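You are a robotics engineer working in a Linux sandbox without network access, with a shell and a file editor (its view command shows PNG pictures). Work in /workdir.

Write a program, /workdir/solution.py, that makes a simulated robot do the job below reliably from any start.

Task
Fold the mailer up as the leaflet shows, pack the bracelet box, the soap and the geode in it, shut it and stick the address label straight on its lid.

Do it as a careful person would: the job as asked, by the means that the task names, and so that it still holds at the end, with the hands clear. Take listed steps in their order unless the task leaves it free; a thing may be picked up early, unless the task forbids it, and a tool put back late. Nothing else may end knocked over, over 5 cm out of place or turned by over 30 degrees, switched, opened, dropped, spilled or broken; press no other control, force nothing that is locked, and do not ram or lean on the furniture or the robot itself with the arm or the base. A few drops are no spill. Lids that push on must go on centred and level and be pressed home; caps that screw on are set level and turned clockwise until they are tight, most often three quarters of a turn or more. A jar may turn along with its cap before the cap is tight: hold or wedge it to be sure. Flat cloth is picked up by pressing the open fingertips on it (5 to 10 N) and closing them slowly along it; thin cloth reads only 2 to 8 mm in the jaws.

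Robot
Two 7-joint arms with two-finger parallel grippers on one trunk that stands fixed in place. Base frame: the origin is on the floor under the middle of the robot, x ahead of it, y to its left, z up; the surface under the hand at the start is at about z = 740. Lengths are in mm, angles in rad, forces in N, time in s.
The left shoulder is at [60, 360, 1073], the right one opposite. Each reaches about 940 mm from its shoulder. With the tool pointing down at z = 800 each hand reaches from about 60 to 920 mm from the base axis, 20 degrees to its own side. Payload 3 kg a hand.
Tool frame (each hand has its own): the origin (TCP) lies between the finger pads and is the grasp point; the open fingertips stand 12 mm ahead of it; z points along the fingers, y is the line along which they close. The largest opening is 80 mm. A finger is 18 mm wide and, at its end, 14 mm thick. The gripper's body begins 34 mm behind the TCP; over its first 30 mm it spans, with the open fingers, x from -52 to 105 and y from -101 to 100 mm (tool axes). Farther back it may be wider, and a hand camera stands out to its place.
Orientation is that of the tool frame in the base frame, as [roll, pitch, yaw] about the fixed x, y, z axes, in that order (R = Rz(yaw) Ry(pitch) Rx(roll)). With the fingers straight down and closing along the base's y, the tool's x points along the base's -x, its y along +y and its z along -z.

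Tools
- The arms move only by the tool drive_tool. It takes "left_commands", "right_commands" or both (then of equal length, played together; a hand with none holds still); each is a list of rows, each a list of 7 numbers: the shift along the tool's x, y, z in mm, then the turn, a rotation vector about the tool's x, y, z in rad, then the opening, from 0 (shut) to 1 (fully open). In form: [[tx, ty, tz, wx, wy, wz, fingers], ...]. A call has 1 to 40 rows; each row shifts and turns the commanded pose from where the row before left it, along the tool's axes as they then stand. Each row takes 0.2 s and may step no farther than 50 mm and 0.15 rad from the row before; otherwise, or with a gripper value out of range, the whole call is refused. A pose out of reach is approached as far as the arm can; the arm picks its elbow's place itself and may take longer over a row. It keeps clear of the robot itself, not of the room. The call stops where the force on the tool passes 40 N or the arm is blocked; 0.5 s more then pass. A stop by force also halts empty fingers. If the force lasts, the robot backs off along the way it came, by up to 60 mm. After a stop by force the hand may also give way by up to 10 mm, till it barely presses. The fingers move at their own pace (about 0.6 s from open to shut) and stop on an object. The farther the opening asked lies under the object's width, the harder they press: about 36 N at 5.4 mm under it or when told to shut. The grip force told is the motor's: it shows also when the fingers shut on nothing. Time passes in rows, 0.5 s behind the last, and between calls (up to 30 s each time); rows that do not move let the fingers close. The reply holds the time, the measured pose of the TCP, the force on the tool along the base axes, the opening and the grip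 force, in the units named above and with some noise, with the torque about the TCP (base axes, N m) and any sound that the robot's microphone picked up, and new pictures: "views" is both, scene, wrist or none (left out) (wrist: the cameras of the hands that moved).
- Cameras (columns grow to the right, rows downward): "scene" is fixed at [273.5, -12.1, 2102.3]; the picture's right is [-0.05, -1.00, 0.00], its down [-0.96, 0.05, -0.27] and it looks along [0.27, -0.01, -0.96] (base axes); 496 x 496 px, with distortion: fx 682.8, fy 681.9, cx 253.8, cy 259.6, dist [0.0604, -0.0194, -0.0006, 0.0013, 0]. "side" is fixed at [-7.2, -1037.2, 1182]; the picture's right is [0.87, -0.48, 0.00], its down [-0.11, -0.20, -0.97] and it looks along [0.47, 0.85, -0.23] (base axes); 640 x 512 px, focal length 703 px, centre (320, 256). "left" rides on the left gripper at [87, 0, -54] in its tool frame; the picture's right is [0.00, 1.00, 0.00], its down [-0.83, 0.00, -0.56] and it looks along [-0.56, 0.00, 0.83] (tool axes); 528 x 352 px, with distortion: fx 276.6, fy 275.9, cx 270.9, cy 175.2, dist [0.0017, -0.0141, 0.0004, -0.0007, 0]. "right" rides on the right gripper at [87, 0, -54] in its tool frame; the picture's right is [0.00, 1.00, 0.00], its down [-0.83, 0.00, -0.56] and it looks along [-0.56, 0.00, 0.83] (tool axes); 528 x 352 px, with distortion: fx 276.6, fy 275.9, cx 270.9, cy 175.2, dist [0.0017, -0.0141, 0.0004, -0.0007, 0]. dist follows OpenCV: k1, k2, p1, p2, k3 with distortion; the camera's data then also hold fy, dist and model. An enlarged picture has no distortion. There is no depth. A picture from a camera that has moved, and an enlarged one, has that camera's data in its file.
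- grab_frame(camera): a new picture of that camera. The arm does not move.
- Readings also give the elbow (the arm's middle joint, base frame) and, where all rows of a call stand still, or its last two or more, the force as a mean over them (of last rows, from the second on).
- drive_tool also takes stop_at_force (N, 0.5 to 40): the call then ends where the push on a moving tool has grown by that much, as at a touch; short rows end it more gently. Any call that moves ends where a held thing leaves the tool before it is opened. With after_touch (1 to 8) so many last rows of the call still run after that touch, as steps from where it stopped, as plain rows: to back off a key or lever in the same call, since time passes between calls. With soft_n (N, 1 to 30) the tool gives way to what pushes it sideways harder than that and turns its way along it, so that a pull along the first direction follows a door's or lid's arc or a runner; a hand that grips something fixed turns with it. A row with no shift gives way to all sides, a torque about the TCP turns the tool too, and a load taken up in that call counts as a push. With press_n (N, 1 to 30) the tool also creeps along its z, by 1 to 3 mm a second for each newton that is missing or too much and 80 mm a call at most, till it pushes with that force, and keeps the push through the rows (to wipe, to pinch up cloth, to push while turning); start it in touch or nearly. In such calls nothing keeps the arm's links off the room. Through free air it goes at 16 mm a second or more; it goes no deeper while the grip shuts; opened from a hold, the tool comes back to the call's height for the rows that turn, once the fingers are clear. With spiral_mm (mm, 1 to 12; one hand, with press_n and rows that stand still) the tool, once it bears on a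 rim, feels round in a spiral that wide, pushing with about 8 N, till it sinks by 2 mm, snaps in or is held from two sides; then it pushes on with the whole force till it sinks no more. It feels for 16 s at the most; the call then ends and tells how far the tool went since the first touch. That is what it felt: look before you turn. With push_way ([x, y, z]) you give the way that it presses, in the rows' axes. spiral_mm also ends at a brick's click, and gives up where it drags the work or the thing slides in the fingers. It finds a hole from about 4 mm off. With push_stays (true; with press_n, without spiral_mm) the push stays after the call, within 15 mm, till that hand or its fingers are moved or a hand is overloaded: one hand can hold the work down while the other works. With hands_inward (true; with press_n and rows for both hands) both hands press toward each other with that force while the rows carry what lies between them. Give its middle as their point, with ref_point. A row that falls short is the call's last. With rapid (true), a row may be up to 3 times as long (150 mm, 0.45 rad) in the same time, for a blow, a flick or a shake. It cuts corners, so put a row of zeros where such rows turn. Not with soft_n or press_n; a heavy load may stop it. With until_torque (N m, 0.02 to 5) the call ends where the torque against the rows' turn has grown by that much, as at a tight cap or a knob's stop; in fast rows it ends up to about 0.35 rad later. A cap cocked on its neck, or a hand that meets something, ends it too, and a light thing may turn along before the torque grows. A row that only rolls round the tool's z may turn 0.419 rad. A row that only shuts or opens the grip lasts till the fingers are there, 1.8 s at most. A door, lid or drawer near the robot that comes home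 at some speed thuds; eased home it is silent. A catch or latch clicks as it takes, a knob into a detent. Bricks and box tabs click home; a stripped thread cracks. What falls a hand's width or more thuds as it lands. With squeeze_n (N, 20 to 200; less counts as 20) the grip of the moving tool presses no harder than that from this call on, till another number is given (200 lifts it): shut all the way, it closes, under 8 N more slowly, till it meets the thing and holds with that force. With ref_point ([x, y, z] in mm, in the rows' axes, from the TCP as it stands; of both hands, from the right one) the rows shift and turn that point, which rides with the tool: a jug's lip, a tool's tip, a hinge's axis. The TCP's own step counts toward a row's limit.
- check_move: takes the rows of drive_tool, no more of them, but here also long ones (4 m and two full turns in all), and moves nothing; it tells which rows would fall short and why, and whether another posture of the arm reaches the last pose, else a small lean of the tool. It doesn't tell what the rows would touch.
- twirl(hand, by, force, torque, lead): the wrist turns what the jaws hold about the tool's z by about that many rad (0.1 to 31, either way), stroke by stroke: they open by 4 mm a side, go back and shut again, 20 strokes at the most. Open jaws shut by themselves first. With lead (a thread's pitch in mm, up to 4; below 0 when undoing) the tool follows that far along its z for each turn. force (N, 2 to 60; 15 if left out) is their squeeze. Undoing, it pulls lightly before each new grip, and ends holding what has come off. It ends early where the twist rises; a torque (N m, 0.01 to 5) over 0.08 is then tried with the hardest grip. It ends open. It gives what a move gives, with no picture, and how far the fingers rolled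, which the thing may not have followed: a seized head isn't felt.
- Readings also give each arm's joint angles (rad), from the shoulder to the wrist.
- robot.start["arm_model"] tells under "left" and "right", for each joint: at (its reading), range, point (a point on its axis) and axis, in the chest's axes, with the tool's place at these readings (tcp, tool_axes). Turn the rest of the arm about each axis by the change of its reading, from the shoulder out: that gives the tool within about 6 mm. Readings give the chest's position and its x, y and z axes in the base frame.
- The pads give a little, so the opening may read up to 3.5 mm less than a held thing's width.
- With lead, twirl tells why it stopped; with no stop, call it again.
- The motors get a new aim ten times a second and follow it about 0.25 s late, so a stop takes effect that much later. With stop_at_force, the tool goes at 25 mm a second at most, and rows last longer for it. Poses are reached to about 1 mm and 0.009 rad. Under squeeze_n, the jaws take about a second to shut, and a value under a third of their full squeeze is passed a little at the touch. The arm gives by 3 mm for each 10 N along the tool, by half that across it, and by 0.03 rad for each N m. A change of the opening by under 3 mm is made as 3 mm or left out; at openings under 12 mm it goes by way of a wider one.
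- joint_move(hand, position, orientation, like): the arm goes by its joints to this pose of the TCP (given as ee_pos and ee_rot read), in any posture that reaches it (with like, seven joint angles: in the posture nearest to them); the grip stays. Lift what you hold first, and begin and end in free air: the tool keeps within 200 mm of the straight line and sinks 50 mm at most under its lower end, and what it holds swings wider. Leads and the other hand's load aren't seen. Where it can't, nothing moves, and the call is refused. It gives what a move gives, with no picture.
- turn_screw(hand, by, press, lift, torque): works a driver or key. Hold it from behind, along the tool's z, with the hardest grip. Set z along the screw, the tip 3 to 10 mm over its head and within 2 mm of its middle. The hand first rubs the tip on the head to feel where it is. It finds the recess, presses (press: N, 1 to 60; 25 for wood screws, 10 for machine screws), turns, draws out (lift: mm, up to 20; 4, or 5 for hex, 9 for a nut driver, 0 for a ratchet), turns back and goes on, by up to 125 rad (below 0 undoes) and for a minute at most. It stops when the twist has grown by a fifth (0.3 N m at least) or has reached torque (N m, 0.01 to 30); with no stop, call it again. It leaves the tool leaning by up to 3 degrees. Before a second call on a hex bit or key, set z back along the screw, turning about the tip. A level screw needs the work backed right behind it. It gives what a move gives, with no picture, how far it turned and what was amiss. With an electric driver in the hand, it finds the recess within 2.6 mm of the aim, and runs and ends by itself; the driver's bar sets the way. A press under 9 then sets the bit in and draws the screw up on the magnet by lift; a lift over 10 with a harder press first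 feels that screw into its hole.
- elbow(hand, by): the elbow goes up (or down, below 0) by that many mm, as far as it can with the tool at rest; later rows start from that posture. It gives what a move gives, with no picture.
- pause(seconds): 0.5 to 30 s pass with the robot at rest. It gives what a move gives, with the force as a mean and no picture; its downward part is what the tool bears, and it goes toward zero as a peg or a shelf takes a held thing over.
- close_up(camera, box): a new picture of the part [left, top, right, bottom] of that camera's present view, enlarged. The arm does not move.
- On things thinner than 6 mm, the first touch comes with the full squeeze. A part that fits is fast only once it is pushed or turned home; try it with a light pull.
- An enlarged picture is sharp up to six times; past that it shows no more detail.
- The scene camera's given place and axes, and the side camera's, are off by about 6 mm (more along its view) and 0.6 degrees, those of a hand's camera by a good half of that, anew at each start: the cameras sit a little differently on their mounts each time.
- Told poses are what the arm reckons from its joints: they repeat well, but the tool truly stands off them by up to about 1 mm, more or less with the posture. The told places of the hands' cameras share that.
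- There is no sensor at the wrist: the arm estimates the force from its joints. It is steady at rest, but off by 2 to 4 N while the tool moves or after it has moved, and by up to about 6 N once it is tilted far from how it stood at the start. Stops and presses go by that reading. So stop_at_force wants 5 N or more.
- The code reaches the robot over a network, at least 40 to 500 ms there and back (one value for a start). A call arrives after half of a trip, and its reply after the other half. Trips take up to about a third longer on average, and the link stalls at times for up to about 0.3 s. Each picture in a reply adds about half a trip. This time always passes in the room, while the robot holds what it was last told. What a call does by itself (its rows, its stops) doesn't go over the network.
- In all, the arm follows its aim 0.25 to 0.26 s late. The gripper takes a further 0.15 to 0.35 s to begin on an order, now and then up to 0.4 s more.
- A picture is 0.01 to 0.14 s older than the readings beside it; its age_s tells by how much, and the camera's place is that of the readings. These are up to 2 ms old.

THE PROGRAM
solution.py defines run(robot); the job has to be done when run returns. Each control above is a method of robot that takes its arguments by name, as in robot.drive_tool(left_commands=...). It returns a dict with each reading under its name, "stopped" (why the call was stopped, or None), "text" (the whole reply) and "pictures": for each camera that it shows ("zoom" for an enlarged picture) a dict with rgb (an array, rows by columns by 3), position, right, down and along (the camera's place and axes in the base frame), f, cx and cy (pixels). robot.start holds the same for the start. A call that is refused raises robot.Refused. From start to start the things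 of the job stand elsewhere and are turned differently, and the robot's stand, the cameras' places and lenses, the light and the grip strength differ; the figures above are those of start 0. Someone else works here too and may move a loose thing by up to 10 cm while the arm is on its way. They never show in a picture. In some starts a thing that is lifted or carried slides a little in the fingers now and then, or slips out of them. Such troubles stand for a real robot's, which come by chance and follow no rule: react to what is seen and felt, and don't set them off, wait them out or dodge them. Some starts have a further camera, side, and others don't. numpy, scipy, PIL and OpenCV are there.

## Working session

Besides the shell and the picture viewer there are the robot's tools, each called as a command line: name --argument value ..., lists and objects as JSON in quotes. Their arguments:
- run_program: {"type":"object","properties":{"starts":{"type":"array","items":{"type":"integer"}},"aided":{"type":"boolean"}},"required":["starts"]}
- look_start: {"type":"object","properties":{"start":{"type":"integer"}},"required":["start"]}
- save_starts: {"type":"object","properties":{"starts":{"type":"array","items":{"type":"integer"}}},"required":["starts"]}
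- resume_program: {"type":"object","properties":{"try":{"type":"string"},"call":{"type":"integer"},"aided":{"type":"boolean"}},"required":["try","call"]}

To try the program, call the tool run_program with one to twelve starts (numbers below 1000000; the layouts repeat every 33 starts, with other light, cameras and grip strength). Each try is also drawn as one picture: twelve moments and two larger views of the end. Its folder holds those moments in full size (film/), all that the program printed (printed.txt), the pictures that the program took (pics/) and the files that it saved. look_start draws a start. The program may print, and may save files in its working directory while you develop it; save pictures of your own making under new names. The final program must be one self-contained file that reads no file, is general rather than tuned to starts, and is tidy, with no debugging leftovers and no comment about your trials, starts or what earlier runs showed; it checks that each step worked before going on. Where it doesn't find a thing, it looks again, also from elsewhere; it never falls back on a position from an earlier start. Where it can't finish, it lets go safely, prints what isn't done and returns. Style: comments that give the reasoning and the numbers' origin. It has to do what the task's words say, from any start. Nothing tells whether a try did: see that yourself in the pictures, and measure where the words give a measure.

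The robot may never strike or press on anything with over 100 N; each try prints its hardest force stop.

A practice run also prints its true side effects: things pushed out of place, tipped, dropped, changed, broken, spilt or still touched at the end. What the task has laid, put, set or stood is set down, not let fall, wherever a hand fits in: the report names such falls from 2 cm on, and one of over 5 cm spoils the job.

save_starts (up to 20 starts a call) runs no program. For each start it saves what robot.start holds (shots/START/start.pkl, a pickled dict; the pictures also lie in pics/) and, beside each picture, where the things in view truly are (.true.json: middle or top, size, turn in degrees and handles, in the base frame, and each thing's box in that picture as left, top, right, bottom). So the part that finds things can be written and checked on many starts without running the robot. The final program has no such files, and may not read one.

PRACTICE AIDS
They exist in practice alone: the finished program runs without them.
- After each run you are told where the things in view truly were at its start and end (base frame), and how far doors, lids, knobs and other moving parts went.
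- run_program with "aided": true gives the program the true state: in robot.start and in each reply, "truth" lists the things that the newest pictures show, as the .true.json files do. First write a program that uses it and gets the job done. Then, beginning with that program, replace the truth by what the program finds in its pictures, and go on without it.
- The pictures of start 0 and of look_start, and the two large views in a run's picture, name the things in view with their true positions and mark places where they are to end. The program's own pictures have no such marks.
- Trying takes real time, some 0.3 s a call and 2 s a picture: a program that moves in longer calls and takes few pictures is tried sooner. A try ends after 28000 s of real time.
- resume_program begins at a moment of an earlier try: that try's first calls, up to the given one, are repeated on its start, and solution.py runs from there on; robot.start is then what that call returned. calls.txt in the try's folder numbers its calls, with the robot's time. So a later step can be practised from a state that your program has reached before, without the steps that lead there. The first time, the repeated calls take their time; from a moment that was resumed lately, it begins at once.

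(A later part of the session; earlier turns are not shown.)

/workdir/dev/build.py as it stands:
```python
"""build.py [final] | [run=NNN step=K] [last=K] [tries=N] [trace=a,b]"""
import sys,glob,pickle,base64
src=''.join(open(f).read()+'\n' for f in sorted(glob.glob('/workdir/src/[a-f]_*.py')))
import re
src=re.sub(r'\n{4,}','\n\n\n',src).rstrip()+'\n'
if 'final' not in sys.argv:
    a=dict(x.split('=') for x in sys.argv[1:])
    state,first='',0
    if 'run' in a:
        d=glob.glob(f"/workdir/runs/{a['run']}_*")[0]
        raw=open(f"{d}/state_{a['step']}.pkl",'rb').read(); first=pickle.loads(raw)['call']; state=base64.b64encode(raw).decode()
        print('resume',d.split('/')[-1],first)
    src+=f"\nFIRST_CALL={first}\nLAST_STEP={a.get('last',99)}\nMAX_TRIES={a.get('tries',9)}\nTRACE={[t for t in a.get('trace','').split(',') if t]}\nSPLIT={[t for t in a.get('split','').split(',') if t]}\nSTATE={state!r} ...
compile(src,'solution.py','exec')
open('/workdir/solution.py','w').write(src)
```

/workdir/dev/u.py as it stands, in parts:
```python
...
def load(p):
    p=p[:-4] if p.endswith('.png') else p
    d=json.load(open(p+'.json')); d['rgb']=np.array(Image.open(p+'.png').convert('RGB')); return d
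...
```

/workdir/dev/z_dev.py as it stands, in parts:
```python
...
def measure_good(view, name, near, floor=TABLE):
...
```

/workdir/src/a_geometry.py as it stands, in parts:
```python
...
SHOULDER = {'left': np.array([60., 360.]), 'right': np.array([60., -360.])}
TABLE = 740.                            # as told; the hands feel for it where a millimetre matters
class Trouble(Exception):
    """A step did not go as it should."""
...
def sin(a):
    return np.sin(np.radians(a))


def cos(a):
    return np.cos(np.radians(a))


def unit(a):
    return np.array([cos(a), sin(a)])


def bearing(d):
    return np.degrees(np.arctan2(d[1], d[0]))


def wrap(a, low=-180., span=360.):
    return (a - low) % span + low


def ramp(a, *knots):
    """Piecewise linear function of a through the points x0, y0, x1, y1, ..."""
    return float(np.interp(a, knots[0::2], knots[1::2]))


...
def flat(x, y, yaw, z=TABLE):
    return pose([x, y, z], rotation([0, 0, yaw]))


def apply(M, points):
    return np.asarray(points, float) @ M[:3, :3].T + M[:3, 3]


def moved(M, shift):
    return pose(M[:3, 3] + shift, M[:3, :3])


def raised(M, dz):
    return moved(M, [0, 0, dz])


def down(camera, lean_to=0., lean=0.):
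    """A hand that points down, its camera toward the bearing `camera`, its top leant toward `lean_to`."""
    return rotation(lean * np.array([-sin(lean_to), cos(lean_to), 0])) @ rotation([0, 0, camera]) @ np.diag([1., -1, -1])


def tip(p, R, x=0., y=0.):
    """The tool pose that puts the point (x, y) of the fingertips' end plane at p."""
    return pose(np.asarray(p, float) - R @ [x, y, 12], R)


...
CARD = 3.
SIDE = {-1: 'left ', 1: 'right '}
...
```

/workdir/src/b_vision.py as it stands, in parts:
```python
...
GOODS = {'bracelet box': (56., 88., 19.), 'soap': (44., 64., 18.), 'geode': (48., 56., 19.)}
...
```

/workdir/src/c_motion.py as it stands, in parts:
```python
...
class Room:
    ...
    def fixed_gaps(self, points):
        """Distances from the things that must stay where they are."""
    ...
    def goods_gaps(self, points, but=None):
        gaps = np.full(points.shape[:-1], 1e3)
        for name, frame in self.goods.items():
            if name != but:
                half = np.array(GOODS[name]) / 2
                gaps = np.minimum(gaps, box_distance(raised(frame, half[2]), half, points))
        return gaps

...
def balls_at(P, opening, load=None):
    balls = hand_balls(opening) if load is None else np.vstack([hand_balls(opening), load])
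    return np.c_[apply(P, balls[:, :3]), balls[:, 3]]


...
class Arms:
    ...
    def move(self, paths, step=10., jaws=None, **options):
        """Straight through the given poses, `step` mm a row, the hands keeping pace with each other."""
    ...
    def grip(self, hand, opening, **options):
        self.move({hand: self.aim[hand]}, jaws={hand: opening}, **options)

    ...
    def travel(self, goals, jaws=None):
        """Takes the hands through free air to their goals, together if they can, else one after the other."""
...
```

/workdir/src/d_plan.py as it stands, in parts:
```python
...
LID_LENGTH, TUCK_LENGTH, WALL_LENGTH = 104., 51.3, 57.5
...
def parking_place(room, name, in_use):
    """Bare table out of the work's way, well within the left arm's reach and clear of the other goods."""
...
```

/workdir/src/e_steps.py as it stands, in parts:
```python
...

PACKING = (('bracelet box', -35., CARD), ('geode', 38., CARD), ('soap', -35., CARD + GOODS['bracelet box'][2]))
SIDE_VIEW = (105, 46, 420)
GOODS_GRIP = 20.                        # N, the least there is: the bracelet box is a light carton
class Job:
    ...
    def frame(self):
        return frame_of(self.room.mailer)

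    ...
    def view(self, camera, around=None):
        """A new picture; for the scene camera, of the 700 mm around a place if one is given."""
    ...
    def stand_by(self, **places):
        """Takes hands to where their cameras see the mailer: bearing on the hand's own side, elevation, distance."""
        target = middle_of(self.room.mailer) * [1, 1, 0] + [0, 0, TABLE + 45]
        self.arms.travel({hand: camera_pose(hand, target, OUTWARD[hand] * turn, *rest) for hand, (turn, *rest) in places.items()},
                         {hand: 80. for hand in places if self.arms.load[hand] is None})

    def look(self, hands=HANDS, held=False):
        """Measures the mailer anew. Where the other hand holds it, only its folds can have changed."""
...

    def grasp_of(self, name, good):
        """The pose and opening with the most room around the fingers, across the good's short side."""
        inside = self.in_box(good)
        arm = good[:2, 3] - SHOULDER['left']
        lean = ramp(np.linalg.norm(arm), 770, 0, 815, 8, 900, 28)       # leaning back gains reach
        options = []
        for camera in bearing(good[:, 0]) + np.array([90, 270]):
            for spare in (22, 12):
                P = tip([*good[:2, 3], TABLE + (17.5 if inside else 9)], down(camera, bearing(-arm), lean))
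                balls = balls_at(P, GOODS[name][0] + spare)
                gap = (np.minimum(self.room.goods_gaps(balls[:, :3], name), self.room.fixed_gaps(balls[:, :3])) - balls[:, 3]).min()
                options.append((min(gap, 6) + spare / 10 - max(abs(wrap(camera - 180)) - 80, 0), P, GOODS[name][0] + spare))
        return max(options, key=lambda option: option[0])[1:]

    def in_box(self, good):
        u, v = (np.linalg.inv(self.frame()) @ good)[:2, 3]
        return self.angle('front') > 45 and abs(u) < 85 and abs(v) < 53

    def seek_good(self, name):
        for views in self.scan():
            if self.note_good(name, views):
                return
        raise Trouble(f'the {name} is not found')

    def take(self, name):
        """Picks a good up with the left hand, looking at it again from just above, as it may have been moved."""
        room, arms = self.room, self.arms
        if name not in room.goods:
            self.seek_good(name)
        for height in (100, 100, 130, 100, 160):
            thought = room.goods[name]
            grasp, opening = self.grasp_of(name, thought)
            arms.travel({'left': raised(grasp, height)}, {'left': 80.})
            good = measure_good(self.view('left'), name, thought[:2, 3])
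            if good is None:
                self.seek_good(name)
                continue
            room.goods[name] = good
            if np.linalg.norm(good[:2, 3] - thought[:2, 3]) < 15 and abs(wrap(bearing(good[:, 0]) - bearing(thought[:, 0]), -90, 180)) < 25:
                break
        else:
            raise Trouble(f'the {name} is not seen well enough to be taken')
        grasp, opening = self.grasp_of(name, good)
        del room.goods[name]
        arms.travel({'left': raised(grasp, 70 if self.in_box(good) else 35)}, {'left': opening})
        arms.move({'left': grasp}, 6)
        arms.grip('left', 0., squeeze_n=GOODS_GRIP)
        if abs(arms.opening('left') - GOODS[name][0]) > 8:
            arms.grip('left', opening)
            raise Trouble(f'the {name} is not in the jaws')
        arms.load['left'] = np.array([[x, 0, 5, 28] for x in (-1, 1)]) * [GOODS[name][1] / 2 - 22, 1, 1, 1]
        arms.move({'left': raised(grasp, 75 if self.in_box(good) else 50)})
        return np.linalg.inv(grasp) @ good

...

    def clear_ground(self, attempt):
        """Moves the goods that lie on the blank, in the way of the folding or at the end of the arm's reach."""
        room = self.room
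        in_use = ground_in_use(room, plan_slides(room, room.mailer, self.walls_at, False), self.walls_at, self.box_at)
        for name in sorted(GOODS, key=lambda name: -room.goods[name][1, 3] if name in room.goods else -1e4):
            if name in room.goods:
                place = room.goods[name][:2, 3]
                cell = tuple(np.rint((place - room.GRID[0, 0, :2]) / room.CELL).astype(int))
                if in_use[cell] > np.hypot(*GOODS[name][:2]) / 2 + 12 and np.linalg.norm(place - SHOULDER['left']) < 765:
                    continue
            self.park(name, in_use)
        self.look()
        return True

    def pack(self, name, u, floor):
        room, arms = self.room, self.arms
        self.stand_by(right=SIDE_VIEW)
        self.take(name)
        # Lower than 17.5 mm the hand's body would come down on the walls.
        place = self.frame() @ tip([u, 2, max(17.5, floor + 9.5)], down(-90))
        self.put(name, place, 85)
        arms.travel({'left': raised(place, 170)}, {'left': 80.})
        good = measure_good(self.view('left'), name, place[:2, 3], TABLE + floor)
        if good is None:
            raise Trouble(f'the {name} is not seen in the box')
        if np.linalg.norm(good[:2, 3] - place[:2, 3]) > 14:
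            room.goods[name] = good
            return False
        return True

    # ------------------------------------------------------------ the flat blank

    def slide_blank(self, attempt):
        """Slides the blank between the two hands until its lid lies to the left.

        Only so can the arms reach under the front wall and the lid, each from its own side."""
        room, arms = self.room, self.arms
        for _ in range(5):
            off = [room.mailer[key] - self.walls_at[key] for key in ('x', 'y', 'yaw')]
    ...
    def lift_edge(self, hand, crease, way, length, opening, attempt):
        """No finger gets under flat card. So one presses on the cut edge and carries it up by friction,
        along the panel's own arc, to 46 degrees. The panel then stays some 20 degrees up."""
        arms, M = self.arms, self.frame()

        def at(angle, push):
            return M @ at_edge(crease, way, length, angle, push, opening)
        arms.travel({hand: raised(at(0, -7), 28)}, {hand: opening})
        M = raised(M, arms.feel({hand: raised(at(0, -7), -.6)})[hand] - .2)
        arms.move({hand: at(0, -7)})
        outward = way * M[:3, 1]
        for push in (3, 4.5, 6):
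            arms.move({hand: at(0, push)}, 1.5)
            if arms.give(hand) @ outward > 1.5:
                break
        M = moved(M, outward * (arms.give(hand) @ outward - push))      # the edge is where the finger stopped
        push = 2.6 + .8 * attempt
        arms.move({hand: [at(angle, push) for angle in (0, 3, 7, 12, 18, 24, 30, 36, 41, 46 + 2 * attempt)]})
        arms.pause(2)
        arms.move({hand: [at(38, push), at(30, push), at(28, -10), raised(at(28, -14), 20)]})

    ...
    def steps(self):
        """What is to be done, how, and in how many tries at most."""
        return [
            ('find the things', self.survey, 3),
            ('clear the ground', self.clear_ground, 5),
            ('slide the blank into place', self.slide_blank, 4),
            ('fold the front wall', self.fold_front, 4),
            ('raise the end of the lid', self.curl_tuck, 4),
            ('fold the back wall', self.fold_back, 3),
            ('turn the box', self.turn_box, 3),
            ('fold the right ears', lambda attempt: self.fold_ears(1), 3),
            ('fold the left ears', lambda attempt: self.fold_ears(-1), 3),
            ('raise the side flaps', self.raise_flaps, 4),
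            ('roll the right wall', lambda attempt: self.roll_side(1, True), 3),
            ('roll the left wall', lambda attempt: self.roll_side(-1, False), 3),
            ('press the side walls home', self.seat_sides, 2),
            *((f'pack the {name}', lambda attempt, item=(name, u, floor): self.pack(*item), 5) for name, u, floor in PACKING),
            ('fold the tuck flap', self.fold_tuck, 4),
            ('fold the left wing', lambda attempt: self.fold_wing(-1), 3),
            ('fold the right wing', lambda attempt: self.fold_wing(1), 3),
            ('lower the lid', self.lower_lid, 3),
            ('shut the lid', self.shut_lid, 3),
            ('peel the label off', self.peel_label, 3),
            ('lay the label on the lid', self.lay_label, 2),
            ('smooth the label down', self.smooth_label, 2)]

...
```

View /tmp/m.png

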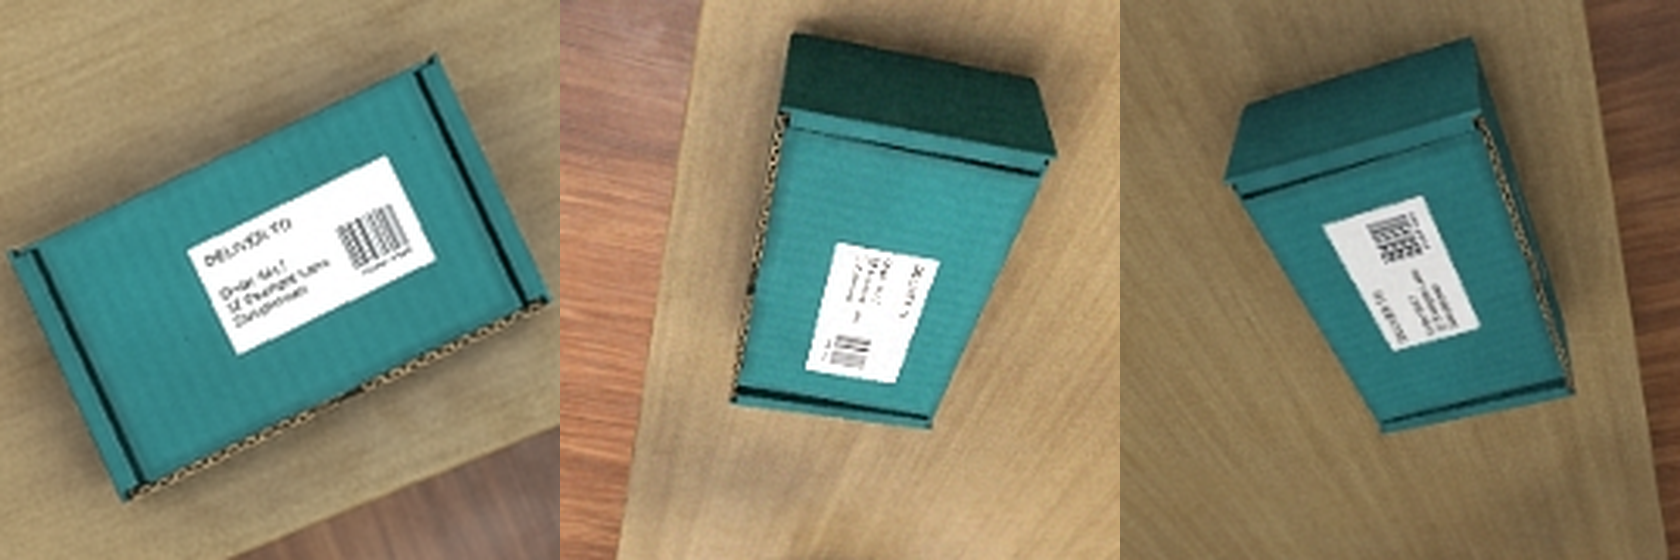

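```bash
cd /workdir
python3 - <<'EOF'
p='src/e_steps.py'; s=open(p).read()
old=s[s.index("PACKING = ("):s.index("SIDE_VIEW =")]
new='''# Where each good is set down (u, v), how high the fingertips then are, and whether it is held across its length.
# The knuckles must stay 3 mm off the side walls, the hand's body over them, and the fingers over the bracelet box.
PACKING = {'bracelet box': (-24., 3., 20.5, False), 'soap': (22., 27., 25., True), 'geode': (25., -20., 25., True)}
PACKING_LEAN = 12.                      # toward the robot, so that the hand stays off the open lid
'''
s=s.replace(old,new)
old=s[s.index("    def grasp_of("):s.index("    def in_box(")]
new='''    def grasp_of(self, name, good, packing):
        """The pose and opening with the most room around the fingers."""
        lengthwise = packing and PACKING[name][3]
        arm = good[:2, 3] - SHOULDER['left']
        lean = ramp(np.linalg.norm(arm), 770, 0, 815, 8, 900, 28)       # leaning back gains reach
        options = []
        for camera in bearing(good[:, int(lengthwise)]) + np.array([90, 270]):
            R = down(camera, camera, PACKING_LEAN) if packing and not self.in_box(good) else down(camera, bearing(-arm), lean)
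            P = tip([*good[:2, 3], TABLE + (17.5 if self.in_box(good) else 9)], R)
            for spare in (22, 12):
                opening = min(80., GOODS[name][lengthwise] + spare)
                balls = balls_at(P, opening)
                gap = (np.minimum(self.room.goods_gaps(balls[:, :3], name), self.room.fixed_gaps(balls[:, :3])) - balls[:, 3]).min()
                options.append((min(gap, 6) + spare / 10 - max(abs(wrap(camera - 170)) - 80, 0), P, opening))
        return max(options, key=lambda option: option[0])[1:]

'''
s=s.replace(old,new)
old=s[s.index("    def take(self"):s.index("    def clear_ground(")]
new='''    def take(self, name, packing):
        """Picks a good up with the left hand, looking at it again from just above, as it may have been moved.

        Returns its pose in the tool frame."""
        room, arms = self.room, self.arms
        if name not in room.goods:
            self.seek_good(name)
        for height in (100, 100, 130, 100, 160):
            thought = room.goods[name]
            grasp, opening = self.grasp_of(name, thought, packing)
            arms.travel({'left': raised(grasp, height + 60 * self.in_box(thought))}, {'left': 80.})
            good = measure_good(self.view('left'), name, thought[:2, 3])
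            if good is None:
                self.seek_good(name)
                continue
            room.goods[name] = good
            if np.linalg.norm(good[:2, 3] - thought[:2, 3]) < 15 and abs(wrap(bearing(good[:, 0]) - bearing(thought[:, 0]), -90, 180)) < 35:
                break
        else:
            raise Trouble(f'the {name} is not seen well enough to be taken')
        grasp, opening = self.grasp_of(name, good, packing)
        del room.goods[name]
        arms.travel({'left': raised(grasp, 70 if self.in_box(good) else 35)}, {'left': opening})
        arms.move({'left': grasp}, 6)
        arms.grip('left', 0., squeeze_n=GOODS_GRIP)
        if not GOODS[name][0] - 8 < arms.opening('left') < GOODS[name][1] + 8:
            arms.grip('left', opening)
            raise Trouble(f'the {name} is not in the jaws')
        held = np.linalg.inv(grasp) @ good
        arms.load['left'] = np.c_[apply(held, [[0, s * (GOODS[name][1] / 2 - 22), 14] for s in SIDE]), [28, 28]]
        arms.move({'left': raised(grasp, 75 if self.in_box(good) else 50)})
        return held

    def put(self, name, path, over):
        """Brings the held good down from `over` above the path's start, along the path, and opens the jaws just enough."""
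        arms = self.arms
        arms.travel({'left': raised(path[0], over)})
        if arms.opening('left') < GOODS[name][0] - 8:
            raise Trouble(f'the {name} slipped out of the fingers')
        arms.move({'left': raised(path[0], 10)})
        arms.move({'left': path}, 2.5)
        arms.load['left'] = None
        arms.grip('left', arms.opening('left') + 8)
        arms.move({'left': raised(path[-1], over)})

    def park(self, name, in_use):
        if name not in self.room.goods:
            self.seek_good(name)
        spot = parking_place(self.room, name, in_use)
        held = self.take(name, False)
        # It is turned so that the hand can take it again with the camera toward the robot.
        yaws = (0, 180) if PACKING[name][3] else (90, -90)
        place = min((flat(*spot, yaw) for yaw in yaws), key=lambda frame: (frame @ np.linalg.inv(held))[:2, 0] @ unit(-45))
        self.put(name, [raised(place @ np.linalg.inv(held), 1)], 50)
        self.room.goods[name] = place

'''
s=s.replace(old,new)
old=s[s.index("    def pack(self"):s.index("    # ------------------------------------------------------------ the flat blank")]
new='''    def pack(self, name):
        """The bracelet box goes on the left, the soap behind on the right and the geode in front of it."""
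        room, arms = self.room, self.arms
        u, v, z, _ = PACKING[name]
        self.stand_by(right=SIDE_VIEW)
        self.take(name, True)
        self.look(['right'])
        M = self.frame()
        # Each comes down 4 mm nearer the front than it is to lie, clear of the wall or good behind it.
        self.put(name, [M @ tip([u, v - back, z], down(-90, -90, PACKING_LEAN)) for back in (4 * PACKING[name][3], 0)], 80)
        if name == 'bracelet box':
            # With a finger on its left it could not be set near the wall, so it is pushed there.
            beside, there = (M @ tip([middle + GOODS[name][0] / 2 + 14, v, 17.5], down(-90)) for middle in (u + 7, -44))
            arms.travel({'left': raised(beside, 60)}, {'left': 0.})
            arms.move({'left': beside}, 6)
            arms.move({'left': there}, 4)
            arms.move({'left': [moved(there, 5 * M[:3, 0]), raised(there, 60)]})
        arms.travel({'left': M @ tip([u, v + 25, 200], down(-90))}, {'left': 80.})
        good = measure_good(self.view('left'), name, apply(M, [u, v, 0])[:2], TABLE + CARD)
        if good is None:
            raise Trouble(f'the {name} is not seen in the box')
        short, long, _ = GOODS[name]
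        outline = [[short / 2 * cos(a), long / 2 * sin(a), 0] for a in range(0, 360, 15)] if name == 'geode' else [
            [s * short / 2, t * long / 2, 0] for s in SIDE for t in SIDE]
        outline = apply(np.linalg.inv(M) @ good, outline)
        if np.abs(outline[:, 0]).max() > 79 or outline[:, 1].min() < -48 or outline[:, 1].max() > 58:
            room.goods[name] = good         # the lid's wings and tuck flap would come down on it
            return False
        return True

'''
s=s.replace(old,new)
s=s.replace("""*((f'pack the {name}', lambda attempt, item=(name, u, floor): self.pack(*item), 5) for name, u, floor in PACKING),""",
"""*((f'pack the {name}', lambda attempt, name=name: self.pack(name), 5) for name in PACKING),""")
s=s.replace("""        arms, M = self.arms, self.frame()
        chord = LID_LENGTH""","""        self.look()
        arms, M = self.arms, self.frame()
        chord = LID_LENGTH""")
open(p,'w').write(s)
EOF
python3 dev/build.py run=067 step=13 tries=2 last=20
```

```text
resume 067_start6 329
```

```bash
cd /workdir && ls && wc -l src/* dev/* solution.py
```

```text
dev
pics
runs
shots
solution.py
src
start0
   187 src/a_geometry.py
   352 src/b_vision.py
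   304 src/c_motion.py
   228 src/d_plan.py
   746 src/e_steps.py
     9 src/f_run.py
    15 dev/build.py
    18 dev/e1.py
    14 dev/e10.py
    12 dev/e11.py
    18 dev/e12.py
    15 dev/e13.py
     4 dev/e14.py
     6 dev/e15.py
    16 dev/e16.py
     8 dev/e17.py
    13 dev/e18.py
     9 dev/e19.py
    24 dev/e2.py
     7 dev/e20.py
    17 dev/e21.py
    14 dev/e22.py
    18 dev/e23.py
    27 dev/e24.py
    17 dev/e3.py
    14 dev/e4.py
    24 dev/e5.py
    27 dev/e6.py
    21 dev/e7.py
    12 dev/e8.py
    20 dev/e9.py
    97 dev/geo.py
    17 dev/lay.py
     5 dev/lg.sh
   285 dev/lib0.py
    10 dev/mont.py
    50 dev/plan_test.py
    25 dev/tv.py
    20 dev/u.py
   173 dev/z_dev.py
  2007 solution.py
  4905 total
```

resume_program --try "067_start6" --call 329 --aided true

```text
start 6: the program ran to its end; ended at 860 s after 176 calls; force stops 0; side effects: none; picture: runs/068_start6/film.png
truly, at the start (base frame, mm): mailer middle [565.0, 2.0, 741.0], turned -112.0 degrees; bracelet box middle [594.0, 269.0, 749.0], turned 32.0 degrees; mailer inside top [568.0, 1.0, 743.0], turned -112.0 degrees; soap middle [520.0, 485.0, 749.0], turned -167.0 degrees; geode middle [437.0, 333.0, 749.0], turned -65.0 degrees; address label middle [523.0, -281.0, 815.0], turned -91.0 degrees; mailer right outer wall middle [519.0, -111.0, 741.0], turned to -0.0 degrees (shut 90.0, open 0.0); mailer right wall top middle [507.0, -141.0, 741.0], turned to 0.0 degrees (shut 90.0, open 0.0); mailer right inner wall middle [495.0, -171.0, 741.0], turned to 0.0 degrees (shut 90.0, open 0.0); mailer left front ear middle [532.0, 138.0, 741.0], turned to -0.0 degrees (shut 90.0, open 0.0); mailer right back ear middle [598.0, -134.0, 741.0], turned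 to 0.0 degrees (shut 90.0, open 0.0); mailer right front ear middle [446.0, -72.0, 741.0], turned to -0.0 degrees (shut 90.0, open 0.0); label feeder middle [583.0, -283.0, 777.0], turned -91.0 degrees; mailer left inner wall middle [635.0, 175.0, 741.0], turned to 0.0 degrees (shut 90.0, open 0.0); mailer back wall middle [642.0, -29.0, 741.0], turned to -0.0 degrees (shut 90.0, open 0.0); mailer front wall middle [488.0, 33.0, 741.0], turned to 0.0 degrees (shut 90.0, open 0.0)
truly, at the end (base frame, mm): mailer middle [497.0, 174.0, 741.0], turned -86.0 degrees; bracelet box middle [495.0, 214.0, 752.0], turned 94.0 degrees; mailer inside top [501.0, 174.0, 743.0], turned -86.0 degrees; soap middle [526.0, 155.0, 752.0], turned 5.0 degrees; geode middle [480.0, 148.0, 752.0], turned 3.0 degrees; address label middle [523.0, -281.0, 815.0], turned -91.0 degrees; mailer left lid wing middle [503.0, 258.0, 838.0], turned to 87.7 degrees (shut 90.0, open 0.0); mailer right lid wing middle [515.0, 91.0, 838.0], turned to 85.6 degrees (shut 90.0, open 0.0); mailer tuck flap middle [482.0, 173.0, 885.0], turned to 84.5 degrees (shut 90.0, open 0.0); mailer left wall top middle [491.0, 264.0, 799.0], turned to 92.9 degrees (shut 90.0, open 0.0); mailer right wall top middle [504.0, 84.0, 800.0], turned to 89.2 degrees (shut 90.0, open 0.0); mailer lid middle [528.0, 176.0, 847.0], turned to 25.3 degrees (shut 90.0, open 0.0); mailer left outer wall middle [491.0, 267.0, 771.0], turned to 89.5 degrees (shut 90.0, open 0.0); mailer right front ear middle [473.0, 82.0, 769.0], turned to 89.5 degrees (shut 90.0, open 0.0); mailer left inner wall middle [491.0, 260.0, 771.0], turned to 86.4 degrees (shut 90.0, open 0.0); mailer right outer wall middle [504.0, 81.0, 771.0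], turned to 89.5 degrees (shut 90.0, open 0.0)
truly, parts that move: mailer right outer wall turns from 90 (shut) to 0 (open) degrees: -0 at the start, -0 to 90.5 on the way, 89.5 at the end; mailer right wall top turns from 90 (shut) to 0 (open) degrees: 0 at the start, 0 to 90.2 on the way, 89.2 at the end; mailer right inner wall turns from 90 (shut) to 0 (open) degrees: 0 at the start, 0 to 96 on the way, 90.1 at the end; mailer left front ear turns from 90 (shut) to 0 (open) degrees: -0 at the start, -0 to -0 on the way, -0 at the end; mailer right back ear turns from 90 (shut) to 0 (open) degrees: 0 at the start, 0 to 90.1 on the way, 89.5 at the end; mailer right front ear turns from 90 (shut) to 0 (open) degrees: -0 at the start, -0 to 90.1 on the way, 89.5 at the end; mailer left inner wall turns from 90 (shut) to 0 (open) degrees: 0 at the start, 0 to 86.5 on the way, 86.4 at the end; mailer back wall turns from 90 (shut) to 0 (open) degrees: -0 at the start, -0 to 91.3 on the way, 90.4 at the end
shut the lid: no clear way for the right hand
shut the lid: no clear way for the right hand
FAILED at 20 shut the lid
505 calls, 859 s, real 230 s
```

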